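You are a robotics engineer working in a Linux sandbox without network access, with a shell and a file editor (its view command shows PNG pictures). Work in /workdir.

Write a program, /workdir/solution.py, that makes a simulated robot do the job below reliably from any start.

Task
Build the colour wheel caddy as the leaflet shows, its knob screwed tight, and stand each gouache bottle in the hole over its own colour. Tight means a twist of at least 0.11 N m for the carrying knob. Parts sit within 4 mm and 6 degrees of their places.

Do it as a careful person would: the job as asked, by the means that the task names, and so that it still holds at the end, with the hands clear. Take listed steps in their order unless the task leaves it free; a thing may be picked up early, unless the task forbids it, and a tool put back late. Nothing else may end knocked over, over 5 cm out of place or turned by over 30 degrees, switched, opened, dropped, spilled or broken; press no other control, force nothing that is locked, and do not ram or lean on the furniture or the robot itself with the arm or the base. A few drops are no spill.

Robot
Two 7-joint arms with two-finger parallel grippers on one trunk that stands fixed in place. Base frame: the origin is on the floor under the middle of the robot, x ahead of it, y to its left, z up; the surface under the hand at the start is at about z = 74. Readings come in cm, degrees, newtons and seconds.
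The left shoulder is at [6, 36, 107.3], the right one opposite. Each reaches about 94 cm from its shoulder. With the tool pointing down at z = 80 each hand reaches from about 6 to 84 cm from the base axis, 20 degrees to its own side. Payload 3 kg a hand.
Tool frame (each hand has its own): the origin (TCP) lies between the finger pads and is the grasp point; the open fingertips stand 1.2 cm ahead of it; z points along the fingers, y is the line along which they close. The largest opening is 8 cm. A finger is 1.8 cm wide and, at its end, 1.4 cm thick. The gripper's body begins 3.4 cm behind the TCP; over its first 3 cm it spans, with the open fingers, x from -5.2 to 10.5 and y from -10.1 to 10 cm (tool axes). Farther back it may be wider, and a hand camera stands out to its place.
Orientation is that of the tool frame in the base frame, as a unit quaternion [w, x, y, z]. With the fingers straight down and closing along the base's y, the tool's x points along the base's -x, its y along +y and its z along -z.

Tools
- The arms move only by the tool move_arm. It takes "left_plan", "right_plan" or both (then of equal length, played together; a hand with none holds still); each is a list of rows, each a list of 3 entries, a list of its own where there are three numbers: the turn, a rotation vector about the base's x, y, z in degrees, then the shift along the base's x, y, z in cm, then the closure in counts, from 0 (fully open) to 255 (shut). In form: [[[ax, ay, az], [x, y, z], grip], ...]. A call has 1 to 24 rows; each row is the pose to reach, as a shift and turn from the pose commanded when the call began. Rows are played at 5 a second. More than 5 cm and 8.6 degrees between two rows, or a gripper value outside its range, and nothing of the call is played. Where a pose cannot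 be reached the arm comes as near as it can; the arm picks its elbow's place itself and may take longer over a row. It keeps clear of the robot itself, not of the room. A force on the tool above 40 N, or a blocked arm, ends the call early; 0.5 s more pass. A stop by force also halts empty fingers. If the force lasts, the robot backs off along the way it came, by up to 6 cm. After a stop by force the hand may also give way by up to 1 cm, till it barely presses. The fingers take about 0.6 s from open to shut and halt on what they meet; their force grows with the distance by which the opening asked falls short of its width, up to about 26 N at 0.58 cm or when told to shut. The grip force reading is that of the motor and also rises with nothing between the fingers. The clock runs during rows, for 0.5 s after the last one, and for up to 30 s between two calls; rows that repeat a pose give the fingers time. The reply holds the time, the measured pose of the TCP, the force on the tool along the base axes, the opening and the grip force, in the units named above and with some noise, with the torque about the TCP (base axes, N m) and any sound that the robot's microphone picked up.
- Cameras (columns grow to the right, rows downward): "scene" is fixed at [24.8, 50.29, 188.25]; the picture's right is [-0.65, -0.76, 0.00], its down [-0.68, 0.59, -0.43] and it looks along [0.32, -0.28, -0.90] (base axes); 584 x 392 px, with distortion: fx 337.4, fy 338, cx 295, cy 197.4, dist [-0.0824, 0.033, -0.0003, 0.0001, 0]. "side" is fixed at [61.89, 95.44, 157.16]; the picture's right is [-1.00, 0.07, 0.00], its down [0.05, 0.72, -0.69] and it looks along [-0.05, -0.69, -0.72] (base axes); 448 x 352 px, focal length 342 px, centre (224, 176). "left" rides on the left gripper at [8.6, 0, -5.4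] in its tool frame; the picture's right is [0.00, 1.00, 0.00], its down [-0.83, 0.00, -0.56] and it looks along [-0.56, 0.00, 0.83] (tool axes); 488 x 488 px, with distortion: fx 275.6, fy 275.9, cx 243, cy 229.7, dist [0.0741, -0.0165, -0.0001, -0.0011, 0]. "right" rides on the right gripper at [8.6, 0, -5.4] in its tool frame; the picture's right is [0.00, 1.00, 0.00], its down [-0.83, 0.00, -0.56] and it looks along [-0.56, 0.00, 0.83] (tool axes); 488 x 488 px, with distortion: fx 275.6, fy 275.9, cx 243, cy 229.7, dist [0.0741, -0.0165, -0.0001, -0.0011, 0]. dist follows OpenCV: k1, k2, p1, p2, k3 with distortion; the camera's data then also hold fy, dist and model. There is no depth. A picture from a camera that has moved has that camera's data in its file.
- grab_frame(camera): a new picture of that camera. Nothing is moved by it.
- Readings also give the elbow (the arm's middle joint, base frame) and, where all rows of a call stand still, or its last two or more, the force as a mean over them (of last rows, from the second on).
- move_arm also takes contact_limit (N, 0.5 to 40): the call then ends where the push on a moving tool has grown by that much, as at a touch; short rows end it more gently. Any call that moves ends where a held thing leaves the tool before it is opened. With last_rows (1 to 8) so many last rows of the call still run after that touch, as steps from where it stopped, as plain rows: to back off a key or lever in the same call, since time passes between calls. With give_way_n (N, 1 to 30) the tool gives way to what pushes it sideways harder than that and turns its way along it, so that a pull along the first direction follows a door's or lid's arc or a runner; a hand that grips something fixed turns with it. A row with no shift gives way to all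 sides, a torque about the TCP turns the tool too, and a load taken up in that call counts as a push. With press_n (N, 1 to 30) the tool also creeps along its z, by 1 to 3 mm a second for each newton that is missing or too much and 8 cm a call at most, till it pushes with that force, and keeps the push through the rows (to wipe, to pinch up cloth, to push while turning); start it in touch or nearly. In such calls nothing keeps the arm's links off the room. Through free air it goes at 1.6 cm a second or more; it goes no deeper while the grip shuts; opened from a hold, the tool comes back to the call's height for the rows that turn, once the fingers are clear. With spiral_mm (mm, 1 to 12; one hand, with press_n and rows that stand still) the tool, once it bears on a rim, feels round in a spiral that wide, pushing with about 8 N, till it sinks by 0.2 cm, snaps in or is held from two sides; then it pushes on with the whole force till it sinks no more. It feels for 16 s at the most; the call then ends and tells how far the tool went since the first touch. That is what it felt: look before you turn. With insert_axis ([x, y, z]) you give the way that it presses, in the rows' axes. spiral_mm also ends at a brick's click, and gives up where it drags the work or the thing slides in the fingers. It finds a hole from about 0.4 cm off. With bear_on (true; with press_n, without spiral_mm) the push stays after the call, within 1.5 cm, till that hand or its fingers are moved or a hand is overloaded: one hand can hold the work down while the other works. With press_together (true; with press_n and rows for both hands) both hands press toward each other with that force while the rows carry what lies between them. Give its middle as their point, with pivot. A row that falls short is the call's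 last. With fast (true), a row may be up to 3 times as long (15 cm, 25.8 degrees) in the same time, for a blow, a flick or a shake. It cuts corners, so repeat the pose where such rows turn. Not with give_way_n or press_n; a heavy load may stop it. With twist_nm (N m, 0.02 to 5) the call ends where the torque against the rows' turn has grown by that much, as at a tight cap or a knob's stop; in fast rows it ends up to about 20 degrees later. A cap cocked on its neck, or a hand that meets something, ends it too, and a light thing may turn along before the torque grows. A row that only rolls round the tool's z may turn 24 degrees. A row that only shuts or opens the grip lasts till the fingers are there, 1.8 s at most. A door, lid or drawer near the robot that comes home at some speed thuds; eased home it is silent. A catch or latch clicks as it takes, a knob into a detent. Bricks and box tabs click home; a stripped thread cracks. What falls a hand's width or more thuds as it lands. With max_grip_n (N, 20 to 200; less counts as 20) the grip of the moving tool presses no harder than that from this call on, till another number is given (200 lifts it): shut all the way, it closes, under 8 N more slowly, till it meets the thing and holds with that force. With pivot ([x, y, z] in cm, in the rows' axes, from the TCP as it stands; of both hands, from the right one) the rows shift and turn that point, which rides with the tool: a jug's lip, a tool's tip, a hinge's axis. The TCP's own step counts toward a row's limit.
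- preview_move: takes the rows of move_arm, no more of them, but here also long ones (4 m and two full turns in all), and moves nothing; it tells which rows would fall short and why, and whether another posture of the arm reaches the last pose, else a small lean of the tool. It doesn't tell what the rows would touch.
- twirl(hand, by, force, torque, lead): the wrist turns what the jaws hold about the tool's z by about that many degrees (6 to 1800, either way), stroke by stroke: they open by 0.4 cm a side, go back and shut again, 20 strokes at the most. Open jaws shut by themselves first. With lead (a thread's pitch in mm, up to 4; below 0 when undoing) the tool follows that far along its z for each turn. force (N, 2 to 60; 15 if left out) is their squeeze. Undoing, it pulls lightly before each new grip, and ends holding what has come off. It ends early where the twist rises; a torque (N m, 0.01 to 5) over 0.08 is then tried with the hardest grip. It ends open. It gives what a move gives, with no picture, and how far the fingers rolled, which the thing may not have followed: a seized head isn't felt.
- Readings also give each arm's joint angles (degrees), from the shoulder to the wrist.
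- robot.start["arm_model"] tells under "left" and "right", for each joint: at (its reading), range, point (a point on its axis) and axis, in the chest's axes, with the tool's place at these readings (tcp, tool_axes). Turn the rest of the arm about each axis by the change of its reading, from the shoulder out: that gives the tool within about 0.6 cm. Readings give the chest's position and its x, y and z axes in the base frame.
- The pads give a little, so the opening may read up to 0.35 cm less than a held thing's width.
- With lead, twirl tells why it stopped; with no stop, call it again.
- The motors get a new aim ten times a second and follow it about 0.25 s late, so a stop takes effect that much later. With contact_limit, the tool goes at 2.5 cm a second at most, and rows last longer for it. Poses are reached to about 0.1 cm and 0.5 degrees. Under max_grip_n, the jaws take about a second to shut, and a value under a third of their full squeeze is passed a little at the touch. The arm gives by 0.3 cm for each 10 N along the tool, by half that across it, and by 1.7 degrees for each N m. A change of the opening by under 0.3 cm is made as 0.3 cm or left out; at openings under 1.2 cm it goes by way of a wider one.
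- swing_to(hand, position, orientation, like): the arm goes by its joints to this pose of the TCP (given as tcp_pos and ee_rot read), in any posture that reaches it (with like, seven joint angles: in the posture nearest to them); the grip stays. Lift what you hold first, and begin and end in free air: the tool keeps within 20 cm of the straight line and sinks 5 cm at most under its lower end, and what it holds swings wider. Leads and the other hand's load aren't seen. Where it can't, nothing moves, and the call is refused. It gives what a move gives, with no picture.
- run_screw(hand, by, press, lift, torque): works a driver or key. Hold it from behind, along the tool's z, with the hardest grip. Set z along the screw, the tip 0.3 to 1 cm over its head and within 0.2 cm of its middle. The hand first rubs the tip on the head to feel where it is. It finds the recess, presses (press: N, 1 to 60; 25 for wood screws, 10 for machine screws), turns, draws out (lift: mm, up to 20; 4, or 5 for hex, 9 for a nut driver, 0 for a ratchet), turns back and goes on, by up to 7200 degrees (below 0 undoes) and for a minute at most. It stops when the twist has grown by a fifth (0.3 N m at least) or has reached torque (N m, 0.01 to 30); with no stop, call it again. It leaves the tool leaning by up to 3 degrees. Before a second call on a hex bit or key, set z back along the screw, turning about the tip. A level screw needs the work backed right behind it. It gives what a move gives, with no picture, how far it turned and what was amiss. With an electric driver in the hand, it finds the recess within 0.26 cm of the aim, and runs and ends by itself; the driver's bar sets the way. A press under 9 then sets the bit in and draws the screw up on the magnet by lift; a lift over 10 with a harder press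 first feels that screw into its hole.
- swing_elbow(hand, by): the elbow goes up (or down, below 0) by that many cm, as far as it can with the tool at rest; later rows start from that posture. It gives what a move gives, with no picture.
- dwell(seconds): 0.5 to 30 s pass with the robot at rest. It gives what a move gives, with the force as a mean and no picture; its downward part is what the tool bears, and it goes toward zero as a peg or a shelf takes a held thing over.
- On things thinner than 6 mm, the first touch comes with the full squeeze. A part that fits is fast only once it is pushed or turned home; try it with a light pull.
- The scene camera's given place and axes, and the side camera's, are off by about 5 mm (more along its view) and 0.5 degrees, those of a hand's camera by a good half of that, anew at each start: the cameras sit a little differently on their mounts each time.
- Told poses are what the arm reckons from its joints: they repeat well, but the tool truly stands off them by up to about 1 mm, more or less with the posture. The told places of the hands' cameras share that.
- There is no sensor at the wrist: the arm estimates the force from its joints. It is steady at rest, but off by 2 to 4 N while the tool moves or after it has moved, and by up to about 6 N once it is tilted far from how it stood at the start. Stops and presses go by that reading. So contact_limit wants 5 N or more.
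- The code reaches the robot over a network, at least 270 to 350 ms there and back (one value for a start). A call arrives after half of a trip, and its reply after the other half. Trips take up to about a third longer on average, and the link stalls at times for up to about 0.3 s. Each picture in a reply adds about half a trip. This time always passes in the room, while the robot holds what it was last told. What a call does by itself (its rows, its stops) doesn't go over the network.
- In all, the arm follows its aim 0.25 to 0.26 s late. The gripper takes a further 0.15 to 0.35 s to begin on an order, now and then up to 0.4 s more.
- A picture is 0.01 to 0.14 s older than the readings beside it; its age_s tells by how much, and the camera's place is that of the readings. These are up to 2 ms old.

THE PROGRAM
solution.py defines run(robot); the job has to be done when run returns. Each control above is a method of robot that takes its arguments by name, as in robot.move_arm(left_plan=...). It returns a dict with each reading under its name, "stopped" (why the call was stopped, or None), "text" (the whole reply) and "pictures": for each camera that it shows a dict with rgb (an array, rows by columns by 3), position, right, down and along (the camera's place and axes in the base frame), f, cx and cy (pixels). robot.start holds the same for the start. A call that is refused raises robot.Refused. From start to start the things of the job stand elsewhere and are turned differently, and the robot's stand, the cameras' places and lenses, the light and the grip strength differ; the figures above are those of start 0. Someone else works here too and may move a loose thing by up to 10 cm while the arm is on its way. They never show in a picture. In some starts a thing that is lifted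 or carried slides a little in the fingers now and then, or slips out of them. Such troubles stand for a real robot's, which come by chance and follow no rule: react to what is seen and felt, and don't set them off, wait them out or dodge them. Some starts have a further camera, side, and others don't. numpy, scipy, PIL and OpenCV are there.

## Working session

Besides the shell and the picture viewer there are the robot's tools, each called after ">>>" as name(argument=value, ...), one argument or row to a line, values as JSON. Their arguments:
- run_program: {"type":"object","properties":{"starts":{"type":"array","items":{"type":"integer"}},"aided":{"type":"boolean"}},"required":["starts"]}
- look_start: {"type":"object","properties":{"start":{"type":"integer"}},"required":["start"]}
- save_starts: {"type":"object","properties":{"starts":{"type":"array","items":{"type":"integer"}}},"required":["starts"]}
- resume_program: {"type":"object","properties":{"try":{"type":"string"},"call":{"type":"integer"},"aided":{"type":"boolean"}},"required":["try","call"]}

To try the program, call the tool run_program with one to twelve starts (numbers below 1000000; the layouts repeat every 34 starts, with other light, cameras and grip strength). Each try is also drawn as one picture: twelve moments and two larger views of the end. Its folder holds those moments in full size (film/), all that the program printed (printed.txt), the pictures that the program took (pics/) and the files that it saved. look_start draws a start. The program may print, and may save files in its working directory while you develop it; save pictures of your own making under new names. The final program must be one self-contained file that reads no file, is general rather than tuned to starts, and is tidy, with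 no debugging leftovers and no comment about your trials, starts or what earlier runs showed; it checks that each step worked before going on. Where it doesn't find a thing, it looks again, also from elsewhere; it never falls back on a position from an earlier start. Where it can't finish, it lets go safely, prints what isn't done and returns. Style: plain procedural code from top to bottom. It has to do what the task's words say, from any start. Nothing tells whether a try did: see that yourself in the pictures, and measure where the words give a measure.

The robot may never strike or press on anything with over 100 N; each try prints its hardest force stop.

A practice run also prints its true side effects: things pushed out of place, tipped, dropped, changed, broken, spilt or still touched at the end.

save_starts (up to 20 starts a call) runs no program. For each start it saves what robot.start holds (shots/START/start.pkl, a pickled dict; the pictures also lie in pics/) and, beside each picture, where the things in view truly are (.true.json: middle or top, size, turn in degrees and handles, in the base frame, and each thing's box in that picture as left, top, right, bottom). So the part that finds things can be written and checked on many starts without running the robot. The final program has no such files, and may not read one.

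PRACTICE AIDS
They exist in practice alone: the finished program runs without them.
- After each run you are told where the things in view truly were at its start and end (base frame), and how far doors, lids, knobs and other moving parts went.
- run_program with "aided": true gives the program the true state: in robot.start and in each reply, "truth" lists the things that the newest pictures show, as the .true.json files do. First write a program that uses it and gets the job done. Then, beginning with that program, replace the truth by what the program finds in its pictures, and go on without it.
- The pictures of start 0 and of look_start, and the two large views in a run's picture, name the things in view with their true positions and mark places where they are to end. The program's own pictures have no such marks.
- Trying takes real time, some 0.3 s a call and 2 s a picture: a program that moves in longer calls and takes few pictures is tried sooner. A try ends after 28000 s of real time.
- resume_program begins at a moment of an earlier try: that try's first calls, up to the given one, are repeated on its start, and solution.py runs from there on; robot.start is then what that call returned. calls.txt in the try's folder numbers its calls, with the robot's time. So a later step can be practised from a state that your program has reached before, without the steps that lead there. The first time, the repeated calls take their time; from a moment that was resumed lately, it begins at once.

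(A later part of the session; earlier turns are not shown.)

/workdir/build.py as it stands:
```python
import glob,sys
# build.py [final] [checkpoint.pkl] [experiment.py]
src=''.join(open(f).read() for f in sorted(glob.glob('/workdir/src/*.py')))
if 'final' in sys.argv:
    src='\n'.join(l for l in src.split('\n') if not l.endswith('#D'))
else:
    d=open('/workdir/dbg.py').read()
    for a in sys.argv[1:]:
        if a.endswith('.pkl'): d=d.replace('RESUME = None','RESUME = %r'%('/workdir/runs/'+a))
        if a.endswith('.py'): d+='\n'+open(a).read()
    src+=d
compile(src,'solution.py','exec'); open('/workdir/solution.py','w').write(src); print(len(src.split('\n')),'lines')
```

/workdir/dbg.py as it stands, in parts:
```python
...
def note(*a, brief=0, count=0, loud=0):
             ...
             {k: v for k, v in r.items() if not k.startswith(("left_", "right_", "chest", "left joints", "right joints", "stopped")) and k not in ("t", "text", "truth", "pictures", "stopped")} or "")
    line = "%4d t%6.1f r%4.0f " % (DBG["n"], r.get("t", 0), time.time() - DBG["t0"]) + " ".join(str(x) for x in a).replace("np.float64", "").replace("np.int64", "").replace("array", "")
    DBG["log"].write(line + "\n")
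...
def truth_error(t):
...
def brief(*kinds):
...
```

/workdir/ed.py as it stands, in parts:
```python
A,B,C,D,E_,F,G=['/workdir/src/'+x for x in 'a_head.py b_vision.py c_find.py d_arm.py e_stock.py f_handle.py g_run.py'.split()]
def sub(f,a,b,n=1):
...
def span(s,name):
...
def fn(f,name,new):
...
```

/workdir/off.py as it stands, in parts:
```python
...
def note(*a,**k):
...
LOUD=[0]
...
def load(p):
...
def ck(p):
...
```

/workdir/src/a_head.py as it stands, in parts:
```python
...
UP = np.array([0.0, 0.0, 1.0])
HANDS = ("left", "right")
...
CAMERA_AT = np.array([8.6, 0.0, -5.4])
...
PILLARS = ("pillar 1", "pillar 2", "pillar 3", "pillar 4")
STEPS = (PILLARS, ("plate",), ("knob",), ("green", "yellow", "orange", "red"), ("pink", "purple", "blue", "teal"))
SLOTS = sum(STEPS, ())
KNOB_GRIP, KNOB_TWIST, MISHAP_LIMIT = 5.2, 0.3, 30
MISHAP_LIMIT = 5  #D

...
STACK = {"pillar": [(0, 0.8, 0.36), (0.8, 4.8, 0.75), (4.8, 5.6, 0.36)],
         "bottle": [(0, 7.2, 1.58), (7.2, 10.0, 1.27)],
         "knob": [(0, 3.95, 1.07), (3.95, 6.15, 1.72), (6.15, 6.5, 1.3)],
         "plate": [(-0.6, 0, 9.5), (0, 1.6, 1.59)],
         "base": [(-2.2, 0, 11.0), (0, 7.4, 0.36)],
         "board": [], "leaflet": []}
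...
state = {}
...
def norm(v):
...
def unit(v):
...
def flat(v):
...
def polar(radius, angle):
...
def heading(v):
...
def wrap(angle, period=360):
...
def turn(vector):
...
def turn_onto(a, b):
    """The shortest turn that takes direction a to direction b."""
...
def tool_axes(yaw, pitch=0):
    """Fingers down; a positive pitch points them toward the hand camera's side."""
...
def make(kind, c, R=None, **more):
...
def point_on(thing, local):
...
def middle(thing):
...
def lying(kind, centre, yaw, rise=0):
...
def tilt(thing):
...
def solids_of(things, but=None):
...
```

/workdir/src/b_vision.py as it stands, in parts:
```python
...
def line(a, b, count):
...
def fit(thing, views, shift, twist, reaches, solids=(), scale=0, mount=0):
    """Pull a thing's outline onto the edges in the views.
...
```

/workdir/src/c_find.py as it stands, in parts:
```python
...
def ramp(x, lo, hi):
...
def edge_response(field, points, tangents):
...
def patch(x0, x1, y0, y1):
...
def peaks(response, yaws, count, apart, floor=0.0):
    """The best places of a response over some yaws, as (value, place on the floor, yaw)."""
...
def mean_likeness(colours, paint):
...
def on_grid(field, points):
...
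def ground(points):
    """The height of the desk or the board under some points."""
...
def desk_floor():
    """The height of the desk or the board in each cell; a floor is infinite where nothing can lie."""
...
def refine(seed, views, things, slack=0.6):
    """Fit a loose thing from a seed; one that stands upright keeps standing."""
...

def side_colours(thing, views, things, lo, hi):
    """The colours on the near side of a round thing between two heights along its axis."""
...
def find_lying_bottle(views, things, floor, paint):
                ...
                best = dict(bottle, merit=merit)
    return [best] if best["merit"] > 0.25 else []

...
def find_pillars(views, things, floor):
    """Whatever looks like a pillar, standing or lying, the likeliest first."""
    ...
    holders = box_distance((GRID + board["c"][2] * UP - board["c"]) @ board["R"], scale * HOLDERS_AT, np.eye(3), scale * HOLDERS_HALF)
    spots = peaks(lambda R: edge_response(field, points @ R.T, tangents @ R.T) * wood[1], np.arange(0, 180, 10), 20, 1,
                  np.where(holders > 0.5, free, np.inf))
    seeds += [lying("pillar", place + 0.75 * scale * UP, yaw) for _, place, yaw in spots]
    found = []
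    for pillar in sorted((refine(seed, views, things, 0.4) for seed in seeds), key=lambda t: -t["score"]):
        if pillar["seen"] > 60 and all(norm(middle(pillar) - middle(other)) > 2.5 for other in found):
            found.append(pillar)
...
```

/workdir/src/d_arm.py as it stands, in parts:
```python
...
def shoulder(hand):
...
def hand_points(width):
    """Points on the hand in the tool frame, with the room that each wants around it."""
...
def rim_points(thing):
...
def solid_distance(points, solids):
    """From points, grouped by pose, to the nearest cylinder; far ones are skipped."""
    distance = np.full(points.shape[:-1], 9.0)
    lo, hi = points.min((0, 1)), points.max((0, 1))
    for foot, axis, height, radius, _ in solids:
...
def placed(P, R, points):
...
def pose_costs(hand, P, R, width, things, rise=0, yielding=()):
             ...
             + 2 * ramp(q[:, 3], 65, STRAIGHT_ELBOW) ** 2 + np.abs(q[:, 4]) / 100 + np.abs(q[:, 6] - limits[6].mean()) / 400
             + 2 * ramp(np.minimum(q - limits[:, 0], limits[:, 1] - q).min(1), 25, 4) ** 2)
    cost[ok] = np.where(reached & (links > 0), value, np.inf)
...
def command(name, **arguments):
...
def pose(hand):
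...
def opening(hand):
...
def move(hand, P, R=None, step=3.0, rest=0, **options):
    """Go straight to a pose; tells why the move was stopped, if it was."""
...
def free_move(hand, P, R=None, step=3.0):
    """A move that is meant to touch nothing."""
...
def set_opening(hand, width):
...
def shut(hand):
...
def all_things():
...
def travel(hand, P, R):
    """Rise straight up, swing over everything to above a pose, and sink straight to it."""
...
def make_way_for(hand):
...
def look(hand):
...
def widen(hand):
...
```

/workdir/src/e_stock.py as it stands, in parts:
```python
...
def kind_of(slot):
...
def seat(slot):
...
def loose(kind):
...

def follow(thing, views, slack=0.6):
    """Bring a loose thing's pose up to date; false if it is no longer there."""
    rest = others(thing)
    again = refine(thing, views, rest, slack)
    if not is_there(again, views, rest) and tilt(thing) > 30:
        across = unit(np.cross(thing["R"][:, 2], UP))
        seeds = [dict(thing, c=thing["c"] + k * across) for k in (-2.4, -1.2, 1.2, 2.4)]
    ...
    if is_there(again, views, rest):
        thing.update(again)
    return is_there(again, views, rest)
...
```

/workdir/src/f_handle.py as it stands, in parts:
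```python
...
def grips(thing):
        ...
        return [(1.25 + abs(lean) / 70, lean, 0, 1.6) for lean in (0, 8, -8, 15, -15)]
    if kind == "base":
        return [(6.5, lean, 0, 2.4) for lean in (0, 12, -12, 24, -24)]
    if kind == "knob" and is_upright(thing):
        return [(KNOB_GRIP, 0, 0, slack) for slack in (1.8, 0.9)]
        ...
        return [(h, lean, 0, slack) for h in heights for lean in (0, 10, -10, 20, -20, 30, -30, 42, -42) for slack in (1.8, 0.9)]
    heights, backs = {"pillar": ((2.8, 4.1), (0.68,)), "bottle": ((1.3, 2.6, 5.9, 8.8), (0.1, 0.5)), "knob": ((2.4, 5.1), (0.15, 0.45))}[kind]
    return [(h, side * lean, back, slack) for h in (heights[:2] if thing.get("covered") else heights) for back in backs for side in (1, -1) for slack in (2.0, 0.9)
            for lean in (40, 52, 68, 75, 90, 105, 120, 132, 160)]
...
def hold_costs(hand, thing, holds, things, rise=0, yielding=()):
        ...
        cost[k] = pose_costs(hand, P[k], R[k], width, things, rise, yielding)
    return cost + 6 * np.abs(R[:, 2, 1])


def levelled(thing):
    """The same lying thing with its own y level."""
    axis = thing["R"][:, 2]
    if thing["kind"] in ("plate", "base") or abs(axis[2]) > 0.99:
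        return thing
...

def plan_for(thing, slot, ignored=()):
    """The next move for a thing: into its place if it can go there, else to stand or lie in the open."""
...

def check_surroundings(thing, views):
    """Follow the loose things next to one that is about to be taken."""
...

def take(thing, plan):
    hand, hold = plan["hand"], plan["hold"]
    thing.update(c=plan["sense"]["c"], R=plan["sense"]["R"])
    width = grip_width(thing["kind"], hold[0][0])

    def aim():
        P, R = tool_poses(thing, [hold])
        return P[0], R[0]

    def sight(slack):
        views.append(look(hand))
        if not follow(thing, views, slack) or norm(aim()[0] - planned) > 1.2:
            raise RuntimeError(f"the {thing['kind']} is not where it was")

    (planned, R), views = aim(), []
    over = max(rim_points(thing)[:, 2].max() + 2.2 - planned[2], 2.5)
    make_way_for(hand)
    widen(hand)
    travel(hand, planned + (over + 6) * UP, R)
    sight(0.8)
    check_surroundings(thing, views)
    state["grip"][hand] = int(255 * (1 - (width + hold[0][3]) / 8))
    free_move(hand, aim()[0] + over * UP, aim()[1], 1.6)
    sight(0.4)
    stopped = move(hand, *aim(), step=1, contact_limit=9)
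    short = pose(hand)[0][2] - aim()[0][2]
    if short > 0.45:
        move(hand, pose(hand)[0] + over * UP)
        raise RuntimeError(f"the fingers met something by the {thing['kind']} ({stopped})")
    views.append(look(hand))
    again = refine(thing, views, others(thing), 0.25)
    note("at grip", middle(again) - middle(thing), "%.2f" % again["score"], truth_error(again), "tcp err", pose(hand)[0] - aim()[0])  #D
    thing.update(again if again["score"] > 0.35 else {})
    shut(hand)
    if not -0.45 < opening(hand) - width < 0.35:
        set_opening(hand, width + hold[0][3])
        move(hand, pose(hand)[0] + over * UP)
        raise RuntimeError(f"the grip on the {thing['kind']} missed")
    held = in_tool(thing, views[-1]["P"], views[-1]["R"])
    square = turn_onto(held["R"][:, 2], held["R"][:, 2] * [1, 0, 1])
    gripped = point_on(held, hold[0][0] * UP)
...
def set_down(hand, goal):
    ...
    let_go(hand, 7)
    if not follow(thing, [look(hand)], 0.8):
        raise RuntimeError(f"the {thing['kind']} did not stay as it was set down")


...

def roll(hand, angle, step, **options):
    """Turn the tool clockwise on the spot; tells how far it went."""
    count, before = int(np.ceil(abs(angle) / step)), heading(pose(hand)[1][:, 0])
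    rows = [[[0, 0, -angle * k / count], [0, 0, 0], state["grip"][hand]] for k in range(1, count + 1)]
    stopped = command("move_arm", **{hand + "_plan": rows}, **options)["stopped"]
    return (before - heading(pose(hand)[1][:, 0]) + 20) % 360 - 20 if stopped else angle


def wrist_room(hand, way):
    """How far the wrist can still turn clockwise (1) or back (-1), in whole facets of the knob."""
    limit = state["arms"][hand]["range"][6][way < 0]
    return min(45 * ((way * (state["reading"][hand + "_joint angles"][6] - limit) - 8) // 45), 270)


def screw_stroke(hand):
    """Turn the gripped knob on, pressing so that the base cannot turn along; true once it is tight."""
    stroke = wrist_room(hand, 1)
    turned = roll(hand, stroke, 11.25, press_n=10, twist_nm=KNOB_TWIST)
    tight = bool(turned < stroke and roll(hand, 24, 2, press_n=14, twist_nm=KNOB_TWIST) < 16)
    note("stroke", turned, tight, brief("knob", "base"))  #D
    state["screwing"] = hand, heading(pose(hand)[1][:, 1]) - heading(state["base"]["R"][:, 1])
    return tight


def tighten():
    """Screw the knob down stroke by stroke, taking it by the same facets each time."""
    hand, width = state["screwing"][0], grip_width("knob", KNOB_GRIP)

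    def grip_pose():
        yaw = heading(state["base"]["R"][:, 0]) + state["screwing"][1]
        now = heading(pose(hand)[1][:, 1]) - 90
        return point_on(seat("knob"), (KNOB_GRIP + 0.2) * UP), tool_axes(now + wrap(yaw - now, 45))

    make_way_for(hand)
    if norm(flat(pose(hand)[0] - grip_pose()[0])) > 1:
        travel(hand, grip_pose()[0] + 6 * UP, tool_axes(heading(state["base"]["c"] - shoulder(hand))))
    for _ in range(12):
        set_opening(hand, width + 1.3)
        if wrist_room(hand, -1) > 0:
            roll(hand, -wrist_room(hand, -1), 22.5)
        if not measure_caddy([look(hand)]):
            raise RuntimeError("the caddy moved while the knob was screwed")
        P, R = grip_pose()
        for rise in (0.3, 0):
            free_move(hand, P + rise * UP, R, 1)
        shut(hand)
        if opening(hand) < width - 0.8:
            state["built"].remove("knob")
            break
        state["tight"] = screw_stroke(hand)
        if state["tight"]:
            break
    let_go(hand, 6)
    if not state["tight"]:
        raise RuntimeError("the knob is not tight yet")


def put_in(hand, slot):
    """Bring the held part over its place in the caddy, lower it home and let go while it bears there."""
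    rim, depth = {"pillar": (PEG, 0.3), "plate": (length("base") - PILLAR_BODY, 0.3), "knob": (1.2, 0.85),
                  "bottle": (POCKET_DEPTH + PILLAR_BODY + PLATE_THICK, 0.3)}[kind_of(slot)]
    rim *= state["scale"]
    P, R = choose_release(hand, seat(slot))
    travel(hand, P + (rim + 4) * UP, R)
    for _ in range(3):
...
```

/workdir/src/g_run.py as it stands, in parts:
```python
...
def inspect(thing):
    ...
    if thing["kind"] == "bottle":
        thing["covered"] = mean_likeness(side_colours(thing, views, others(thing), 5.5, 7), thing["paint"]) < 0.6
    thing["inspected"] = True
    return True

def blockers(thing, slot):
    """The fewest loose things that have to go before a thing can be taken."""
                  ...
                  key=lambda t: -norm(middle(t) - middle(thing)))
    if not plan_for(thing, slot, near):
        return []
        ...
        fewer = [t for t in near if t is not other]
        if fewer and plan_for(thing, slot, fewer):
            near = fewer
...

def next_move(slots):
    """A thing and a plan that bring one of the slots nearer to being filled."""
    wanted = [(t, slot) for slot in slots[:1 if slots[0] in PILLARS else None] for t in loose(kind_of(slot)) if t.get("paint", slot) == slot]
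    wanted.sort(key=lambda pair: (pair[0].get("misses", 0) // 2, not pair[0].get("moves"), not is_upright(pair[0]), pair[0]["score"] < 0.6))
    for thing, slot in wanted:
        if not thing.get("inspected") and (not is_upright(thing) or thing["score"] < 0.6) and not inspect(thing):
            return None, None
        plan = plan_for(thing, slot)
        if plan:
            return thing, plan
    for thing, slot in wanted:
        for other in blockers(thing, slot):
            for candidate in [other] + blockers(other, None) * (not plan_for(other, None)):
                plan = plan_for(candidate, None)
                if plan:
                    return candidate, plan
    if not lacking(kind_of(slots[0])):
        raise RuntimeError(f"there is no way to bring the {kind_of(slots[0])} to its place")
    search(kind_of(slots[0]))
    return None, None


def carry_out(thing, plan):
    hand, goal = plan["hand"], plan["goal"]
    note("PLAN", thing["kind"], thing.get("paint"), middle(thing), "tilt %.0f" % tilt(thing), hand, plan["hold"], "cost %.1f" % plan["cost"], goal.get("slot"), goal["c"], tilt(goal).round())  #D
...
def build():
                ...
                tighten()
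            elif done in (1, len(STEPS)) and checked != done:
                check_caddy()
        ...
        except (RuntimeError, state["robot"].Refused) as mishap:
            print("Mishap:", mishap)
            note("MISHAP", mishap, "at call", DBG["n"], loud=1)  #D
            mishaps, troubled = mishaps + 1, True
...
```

```bash
cd /workdir && python3 - <<'E'
from ed import *
sub(A,'KNOB_GRIP, KNOB_TWIST, MISHAP_LIMIT = 5.2, 0.3, 30','KNOB_GRIP, KNOB_TWIST, EASY_REACH, MISHAP_LIMIT = 5.2, 0.3, 73.5, 30')
sub(A,'MISHAP_LIMIT = 5  #D','MISHAP_LIMIT = 6  #D')
# polish
sub(C,'''def side_colours(''','''def polish(thing, views, things):
    """Refit a lying thing from seeds around it for as long as that betters the fit."""
    while 30 < tilt(thing) < 150 and thing["score"] < 0.68:
        along, centre = unit(flat(thing["R"][:, 2])), middle(thing)
        nudges = [(0, 0, -13), (0, 0, 13), (-0.9, 0, 0), (0.9, 0, 0), (0, -0.5, 0), (0, 0.5, 0)]
        seeds = [dict(thing, c=centre + a * along + b * np.cross(UP, along) + turn([0, 0, yaw]) @ (thing["c"] - centre), R=turn([0, 0, yaw]) @ thing["R"])
                 for a, b, yaw in nudges]
        best = max((refine(seed, views, things, 0.45) for seed in seeds), key=lambda t: t["score"])
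        if best["score"] < thing["score"] + 0.04:
            break
        thing = best
    return thing


def side_colours(''')
sub(C,'''    spots = peaks(lambda R: edge_response(field, points @ R.T, tangents @ R.T) * wood[1], np.arange(0, 180, 10), 20, 1,
                  np.where(holders > 0.5, free, np.inf))
    seeds += [lying("pillar", place + 0.75 * scale * UP, yaw) for _, place, yaw in spots]
    found = []
    for pillar in sorted((refine(seed, views, things, 0.4) for seed in seeds), key=lambda t: -t["score"]):
''','''    beyond, onward = (np.concatenate(p) for p in zip(*(line([3.6 * k, y, 0], [5.6 * k, y, 0], 8) for k in (-1, 1) for y in (-0.7, 0.7))))

    def lies(R):
        return (edge_response(field, points @ R.T, tangents @ R.T) - 0.7 * np.maximum(edge_response(field, beyond @ R.T, onward @ R.T), 0)) * wood[1]

    spots = peaks(lies, np.arange(0, 180, 10), 16, 1.2, np.where(holders > 0.5, free, np.inf))
    seeds += [lying("pillar", place + 0.75 * scale * UP, yaw) for _, place, yaw in spots]
    fits, found = sorted((refine(seed, views, things, 0.4) for seed in seeds), key=lambda t: -t["score"]), []
    for pillar in sorted((polish(t, views, things) if t["score"] > 0.2 else t for t in fits), key=lambda t: -t["score"]):
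''')
sub(C,'''    return [best] if best["merit"] > 0.25 else []''','''    return [polish(best, views, things)] if best["merit"] > 0.25 else []''')
sub(E_,'''    again = refine(thing, views, rest, slack)
''','''    again = refine(thing, views, rest, slack)
    again = polish(again, views, rest) if len(views) > 2 else again
''')
# reach across the body
sub(D,'''             + 2 * ramp(np.minimum(q - limits[:, 0], limits[:, 1] - q).min(1), 25, 4) ** 2)''','''             + 2 * ramp(np.minimum(q - limits[:, 0], limits[:, 1] - q).min(1), 25, 4) ** 2 + 3 * ramp(q[:, 0], 45, 75))''')
# grips
sub(F,'''    if kind == "base":
        return [(6.5, lean, 0, 2.4) for lean in (0, 12, -12, 24, -24)]
''','')
sub(F,'''    heights, backs = {"pillar": ((2.8, 4.1), (0.68,)), "bottle": ((1.3, 2.6, 5.9, 8.8), (0.1, 0.5)), "knob": ((2.4, 5.1), (0.15, 0.45))}[kind]
''','''    if kind == "pillar":
        return [(h, side * lean, polar(1, lean) @ [0.9, 1.08, 0] + 0.16 - 0.75 * state["scale"], slack)
                for h in (2.8, 4.1, 4.6) for side in (1, -1) for slack in (2.0, 0.9) for lean in (42, 48, 55, 62, 75, 90)]
    heights, backs = {"bottle": ((1.3, 2.6, 5.9, 8.8), (0.1, 0.5)), "knob": ((2.4, 5.1), (0.15, 0.45))}[kind]
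''')
sub(F,'''    return cost + 6 * np.abs(R[:, 2, 1])


def levelled''','''    blind = on_grid(state["cloth"], placed(P, R, np.outer([0.5, 0.8, 1.1], CAMERA_AT))).max(1) > state["desk"] + 1.5
    return cost + 6 * np.abs(R[:, 2, 1]) + (2 if is_upright(thing) else 6) * blind


def levelled''')
sub(F,'''thing["kind"] in ("plate", "base") or''','''thing["kind"] == "plate" or''')
fn(F,'plan_for','''
def plan_for(thing, slots, ignored=()):
    """The next move for a thing: into one of the slots if it can go there, else to stand or lie in the open."""
    kind, moves, upright = thing["kind"], thing.get("moves", 0), is_upright(thing)
    plans = [choose_grip(thing, [seat(slot) for slot in slots], ignored)] if slots and (upright or kind in ("plate", "pillar")) else []

    def cheapest():
        return min((p for p in plans if p), key=lambda p: p["cost"], default=None)

    def consider(goals, detour):
        if not cheapest() or cheapest()["cost"] > detour + 1.5:
            plan = choose_grip(thing, goals, ignored)
            plans.append(plan and dict(plan, cost=plan["cost"] + detour))

    spots = free_spots(thing) if moves < 6 else []
    if kind != "plate":
        consider([make(kind, spot) for spot in spots], 4 + 4 * moves * upright)
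    if kind != "plate" and not upright:
        consider([laid_at(kind, spot, yaw) for spot in spots[:1] for yaw in (0, 180)], 7 + 4 * moves)
    return cheapest()
''')
fn(F,'take','''
def take(thing, plan):
    hand, hold = plan["hand"], plan["hold"]
    thing.update(c=plan["sense"]["c"], R=plan["sense"]["R"])
    width = grip_width(thing["kind"], hold[0][0])
    points, room = hand_points(width + hold[0][3])

    def aim(above=0.0):
        P, R = (a[0] for a in tool_poses(thing, [hold]))
        tips, way = P + points[room < 0.2] @ R.T, UP - R[2, 1] * R[:, 1]
        return P + (above + max((ground(tips) + 0.12 - tips[:, 2]).max(), 0)) * way / way[2], R

    def sight(slack):
        views.append(look(hand))
        if not follow(thing, views, slack) and not (len(views) > 1 and thing.get("covered")) or norm(aim()[0] - planned) > 1.2:
            raise RuntimeError(f"the {thing['kind']} is not where it was")

    (planned, R), views = aim(), []
    over = max(rim_points(thing)[:, 2].max() + 2.2 - planned[2], 2.5)
    make_way_for(hand)
    widen(hand)
    travel(hand, aim(over)[0] + 6 * UP, R)
    sight(0.8)
    check_surroundings(thing, views)
    state["grip"][hand] = int(255 * (1 - (width + hold[0][3]) / 8))
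    free_move(hand, *aim(over), 1.6)
    sight(0.4)
    stopped = move(hand, *aim(), step=1, contact_limit=9)
    if pose(hand)[0][2] - aim()[0][2] > 0.45:
        move(hand, *aim(over))
        raise RuntimeError(f"the fingers met something by the {thing['kind']} ({stopped})")
    views.append(look(hand))
    again = refine(thing, views, others(thing), 0.25)
    note("at grip", middle(again) - middle(thing), "%.2f" % again["score"], truth_error(again), "tcp err", pose(hand)[0] - aim()[0])  #D
    thing.update(laid_flat(again if again["score"] > 0.35 else thing))
    shut(hand)
    if not -0.45 < opening(hand) - width < 0.35:
        set_opening(hand, width + hold[0][3])
        move(hand, *aim(over))
        raise RuntimeError(f"the grip on the {thing['kind']} missed")
    held = in_tool(thing, views[-1]["P"], views[-1]["R"])
    square = turn_onto(held["R"][:, 2], held["R"][:, 2] * [1, 0, 1])
    gripped = point_on(held, hold[0][0] * UP)
    state["held"] = dict(held, c=gripped * [1, 0, 1] + square @ (held["c"] - gripped), R=square @ held["R"], width=opening(hand),
                         hand=hand, home=make(thing["kind"], thing["c"], thing["R"]))
    forget(thing)
    state["as seen"] = fit_in_hand([state["held"]], look(hand))
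''')
sub(F,'''def check_surroundings(''','''def laid_flat(thing):
    """A pillar or bottle that seems to lie on the ground, put exactly there."""
    centre, radius = middle(thing), grip_width(thing["kind"], 2) / 2
    if thing["kind"] == "knob" or abs(tilt(thing) - 90) > 3 or abs(centre[2] - ground(centre) - radius) > 0.25:
        return thing
    R = turn_onto(thing["R"][:, 2], flat(thing["R"][:, 2]))
    return dict(thing, c=flat(centre) + (ground(centre) + radius) * UP + R @ (thing["c"] - centre), R=R @ thing["R"])


def check_surroundings(''')
sub(F,'''    if not follow(thing, [look(hand)], 0.8):
        raise RuntimeError(f"the {thing['kind']} did not stay as it was set down")
''','''    follow(thing, [look(hand)], 0.8)
''')
fn(F,'wrist_room','''
def wrist_room(hand, way):
    """How far the wrist can still turn clockwise (1) or back (-1), in whole facets of the knob."""
    model = state["arms"][hand]
    way *= np.sign(np.dot(model["axis"][6], model["tool_axes"][2]))
    room = way * (model["range"][6][int(way > 0)] - state["reading"][hand + "_joint angles"][6])
    return np.clip(45 * ((room - 10) // 45), 0, 270)
''')
fn(F,'screw_stroke','''
def screw_stroke(hand):
    """Turn the gripped knob on, pressing so that the base cannot turn along; true once it is tight."""
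    stroke = wrist_room(hand, 1)
    turned = roll(hand, stroke, 11.25, press_n=10, twist_nm=KNOB_TWIST)
    tight = bool(turned < stroke - 18 and roll(hand, 20, 2, press_n=14, twist_nm=KNOB_TWIST) < 16)
    note("stroke", stroke, turned, tight, brief("knob", "base"))  #D
    state["screwing"] = hand, heading(pose(hand)[1][:, 1]) - heading(state["base"]["R"][:, 1])
    return tight


def grip_knob(hand, wind_back):
    """Take the knob on the caddy by the same facets as before."""
    width = grip_width("knob", KNOB_GRIP)

    def grip_pose():
        yaw = heading(state["base"]["R"][:, 0]) + state["screwing"][1]
        now = heading(pose(hand)[1][:, 1]) - 90
        return point_on(seat("knob"), (KNOB_GRIP + 0.2) * UP), tool_axes(now + wrap(yaw - now, 45))

    make_way_for(hand)
    if norm(flat(pose(hand)[0] - grip_pose()[0])) > 1:
        travel(hand, grip_pose()[0] + 6 * UP, tool_axes(heading(state["base"]["c"] - shoulder(hand))))
    set_opening(hand, width + 1.3)
    roll(hand, -wrist_room(hand, -1) * wind_back, 22.5)
    if not measure_caddy([look(hand)]):
        raise RuntimeError("the caddy is not where it was")
    P, R = grip_pose()
    for rise in (0.3, 0):
        free_move(hand, P + rise * UP, R, 1)
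    shut(hand)
    if opening(hand) < width - 0.8:
        state["built"].remove("knob")
        let_go(hand, 6)
        raise RuntimeError("the knob is not on the caddy")
''')
fn(F,'tighten','''
def tighten():
    """Screw the knob down stroke by stroke."""
    hand = state["screwing"][0]
    for _ in range(12):
        grip_knob(hand, True)
        state["tight"] = screw_stroke(hand)
        if state["tight"]:
            break
    let_go(hand, 6)
    if not state["tight"]:
        raise RuntimeError("the knob is not tight yet")


def easier_place():
    """The nearest free place on the board where a hand gets at all of the caddy's holes."""
    here = state["base"]["c"]
    places = here + 5 * patch(-2, 2.1, -2, 2.1)
    ways = here + np.linspace(0.2, 1, 5)[:, None, None] * (places - here) - UP
    room = solid_distance(ways[:, :, None] + polar(11.4 * state["scale"], np.arange(36) * 10.0), solids_of(state["loose"])).min((0, 2))
    level = np.ptp(ground(places[:, None] + polar(11.4 * state["scale"], np.arange(8) * 45.0)), axis=1) == 0
    too_far = np.min([norm(flat(places - shoulder(h))) for h in HANDS], axis=0) - EASY_REACH
    cost = norm(places - here) + 3 * np.maximum(too_far + 1, 0)
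    return places[np.where(level & (room > 1.2) | (norm(places - here) < 0.1), cost, np.inf).argmin()]


def carry_caddy(place):
    """Raise the caddy just off the board by its knob, and set it down at a place nearby."""
    hand = state["screwing"][0]
    grip_knob(hand, False)
    state.setdefault("caddy home", state["base"]["c"])
    (P, R), shift = pose(hand), flat(place - state["base"]["c"])
    for target, step in ((P + 0.7 * UP, 0.25), (P + shift + 0.7 * UP, 0.6)):
        if move(hand, target, R, step):
            break
    move(hand, flat(pose(hand)[0]) + P[2] * UP, R, 0.15, contact_limit=20)
    state["base"] = dict(state["base"], c=state["base"]["c"] + flat(pose(hand)[0] - P))
    note("carried", shift, pose(hand)[0] - P)  #D
    let_go(hand, 6)
    check_caddy()
''')
fn(F,'roll','''
def roll(hand, angle, step, **options):
    """Turn the tool clockwise on the spot; tells how far it went."""
    count, before = int(np.ceil(abs(angle) / step)), heading(pose(hand)[1][:, 0])
    rows = [[[0, 0, -angle * k / count], [0, 0, 0], state["grip"][hand]] for k in range(1, count + 1)]
    stopped = rows and command("move_arm", **{hand + "_plan": rows}, **options)["stopped"]
    return (before - heading(pose(hand)[1][:, 0]) + 20) % 360 - 20 if stopped else angle
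''')
sub(D,'''    lo, hi = points.min((0, 1)), points.max((0, 1))''','''    lo, hi = points.reshape(-1, 3).min(0), points.reshape(-1, 3).max(0)''')
sub(D,'''"""From points, grouped by pose, to the nearest cylinder; far ones are skipped."""''','''"""From points to the nearest cylinder; far ones are skipped."""''')
fn(G,'next_move','''
def next_move(slots):
    """A thing and a plan that bring one of the slots nearer to being filled."""
    kind = kind_of(slots[0])
    wanted = [(t, [slot for slot in slots if t.get("paint", slot) == slot]) for t in loose(kind)]
    wanted = sorted(((t, own) for t, own in wanted if own), key=lambda pair: (
        pair[0].get("misses", 0) // 2, not pair[0].get("moves"), is_upright(pair[0]) == (kind == "pillar"), pair[0]["score"] < 0.6))
    for thing, own in wanted:
        if not thing.get("inspected") and (not is_upright(thing) or thing["score"] < 0.6) and not inspect(thing):
            return None, None
        plan = plan_for(thing, own)
        if plan:
            return thing, plan
    for thing, own in wanted:
        for other in blockers(thing, own):
            for candidate in [other] + blockers(other, []) * (not plan_for(other, [])):
                plan = plan_for(candidate, [])
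                if plan:
                    return candidate, plan
    if not lacking(kind):
        raise RuntimeError(f"there is no way to bring the {kind} to its place")
    search(kind)
    return None, None
''')
sub(G,'def blockers(thing, slot):','def blockers(thing, slots):'); sub(G,'plan_for(thing, slot, near)','plan_for(thing, slots, near)'); sub(G,'plan_for(thing, slot, fewer)','plan_for(thing, slots, fewer)')
sub(G,'''        thing["covered"] = mean_likeness(side_colours(thing, views, others(thing), 5.5, 7), thing["paint"]) < 0.6
''','''        beside = on_grid(state["cloth"], point_on(thing, 7 * UP) + polar(3.5, np.arange(8) * 45.0)).max() > state["desk"] + 1
        thing["covered"] = beside or mean_likeness(side_colours(thing, views, others(thing), 5.5, 7), thing["paint"]) < 0.6
''')
sub(G,'''            elif done in (1, len(STEPS)) and checked != done:''','''            elif 2 < done < len(STEPS) and norm(easier_place() - state["base"]["c"]) > 1.5:
                carry_caddy(easier_place())
            elif done == len(STEPS) and norm(state.get("caddy home", state["base"]["c"]) - state["base"]["c"]) > 3.2:
                carry_caddy(state["caddy home"])
            elif done in (1, len(STEPS)) and checked != done:''')
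E
cat > t15.py <<'E'
from off import *
LOUD[0]=0
for r in ('022_start0','022_start16','022_start19','022_start28'):
    views=load(glob.glob(f'/workdir/runs/{r}/d_survey*')[0].split('runs/')[1])
    t0=time.time(); f=find_pillars(views,[t for t in all_things() if t['kind']!='pillar'],desk_floor())
    print(r,[(round(tilt(p)),round(p['score'],2)) for p in f[:7]],time.time()-t0)
def show(p): print(p and (p['hand'],np.round(p['hold'][0],2),p['hold'][1],round(p['cost'],1),p['goal'].get('slot'),p['goal']['c'],tilt(p['goal'])))
ck('022_start0/c_0422.pkl'); t0=time.time(); show(plan_for(loose('pillar')[0],['pillar 4'])); print(time.time()-t0)
ck('022_start0/c_0082.pkl'); t0=time.time(); show(plan_for(loose('pillar')[3],PILLARS)); print(time.time()-t0)
ck('022_start16/c_0635.pkl'); print(state['base']['c'],easier_place(),wrist_room('right',1),wrist_room('right',-1),state['reading']['right_joint angles'])
ck('022_start19/c_0545.pkl')
for t in loose('bottle'):
    if tilt(t)>30:
        t['covered']=t['paint']=='green'; print(t['paint'],on_grid(state["cloth"], point_on(t, 7 * UP) + polar(3.5, np.arange(8) * 45.0)).max()-state['desk']); show(plan_for(t,[t['paint']]))
E
python3 t15.py | sed -e 's/np.float64//g; s/array//g'
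```

```text
022_start0 [(0, (0.8)), (0, (0.79)), (0, (0.78)), (89, (0.7)), (0, (0.32)), (90, (0.31)), (0, (0.31))] 7.871664047241211
022_start16 [(0, (0.77)), (0, (0.77)), (0, (0.77)), (0, (0.76)), (0, (0.42)), (0, (0.36)), (85, (0.35))] 7.535799741744995
022_start19 [(0, (0.69)), (0, (0.68)), (0, (0.68)), (0, (0.61)), (0, (0.37)), (86, (0.33)), (81, (0.31))] 6.535454034805298
022_start28 [(0, (0.75)), (0, (0.72)), (0, (0.72)), (0, (0.69)), (0, (0.43)), (88, (0.31)), (89, (0.3))] 6.481868028640747
None
1.4465663433074951
None
1.4633123874664307
[77.96 -2.25 75.83] [71.96 -6.25 75.83] 90.0 180.0 [24.5, 59.3, 1.4, 47.3, -1.5, 73.0, 10.3]
yellow -0.010793482746933591
None
green 4.106455052409316
('right', ([ 2.6, 90. ,  0.5,  0.9]), np.int64(180), (12.0), None, ([48.99, -0.  , 74.71]), (89.99999999999999))
```

```bash
cd /workdir && python3 - <<'E'
from ed import *
s=open(F).read(); a,b=span(s,'laid_flat'); body=s[a:b]; fn(F,'laid_flat','')
body=body.replace('''    centre, radius = middle(thing), grip_width(thing["kind"], 2) / 2
    if thing["kind"] == "knob" or abs''','''    centre, radius = middle(thing), state["scale"] * max(r for _, _, r in STACK[thing["kind"]])
    if thing["kind"] == "knob" or abs''')
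sub(E_,'def follow(',body+'\n\ndef follow(')
sub(E_,'        thing.update(again)','        thing.update(laid_flat(again))')
E
cat > t15.py <<'E'
from off import *
def show(p): print(p and (p['hand'],np.round(p['hold'][0],2),p['hold'][1],round(p['cost'],1),p['goal'].get('slot'),p['goal']['c'],tilt(p['goal'])))
ck('022_start0/c_0422.pkl'); t0=time.time(); p=loose('pillar')[0]; p.update(laid_flat(p)); show(plan_for(p,['pillar 4'])); print(time.time()-t0)
ck('022_start0/c_0082.pkl'); t0=time.time(); p=loose('pillar')[3]; p.update(laid_flat(p));show(plan_for(p,PILLARS)); print(time.time()-t0)
ck('022_start19/c_0545.pkl')
for t in loose('bottle'):
    if t['paint']=='yellow':
        t.update(laid_flat(t)); show(plan_for(t,[t['paint']])); t0=time.time(); b=blockers(t,['yellow']); print([x['paint'] for x in b],time.time()-t0); show(plan_for(t,[t['paint']],b))
        print((middle(t)-state['leaflet']['c'])@state['board']['R'],heading(t['R'][:,2])-heading(state['board']['R'][:,0]),tilt(state['leaflet']))
E
python3 t15.py | sed -e 's/np.float64//g; s/array//g'
```

```text
('left', ([  4.6 , -48.  ,   0.82,   2.  ]), np.int64(0), (9.7), 'pillar 4', ([63.6 , 24.99, 76.04]), (0.0))
3.7281930446624756
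('right', ([  4.6 , -48.  ,   0.82,   2.  ]), np.int64(0), (10.8), 'pillar 2', ([60.49, 18.94, 76.04]), (0.0))
3.967581272125244
None
['purple'] 7.143603563308716
('right', ([  1.3, 120. ,   0.5,   2. ]), np.int64(180), (10.7), None, ([48.99, -0.  , 74.71]), (89.99999999999999))
[  3.33 -26.82   1.58] -0.01889848835266994 25.9830263738484
```

```bash
cd /workdir && python3 - <<'E'
from ed import *
sub(F,'7 + 4 * moves)','8 + 4 * moves)')
sub(G,'            print("Mishap:", mishap)\n            note("MISHAP"','            note("MISHAP"')
E
python3 build.py
```

```text
1990 lines
```

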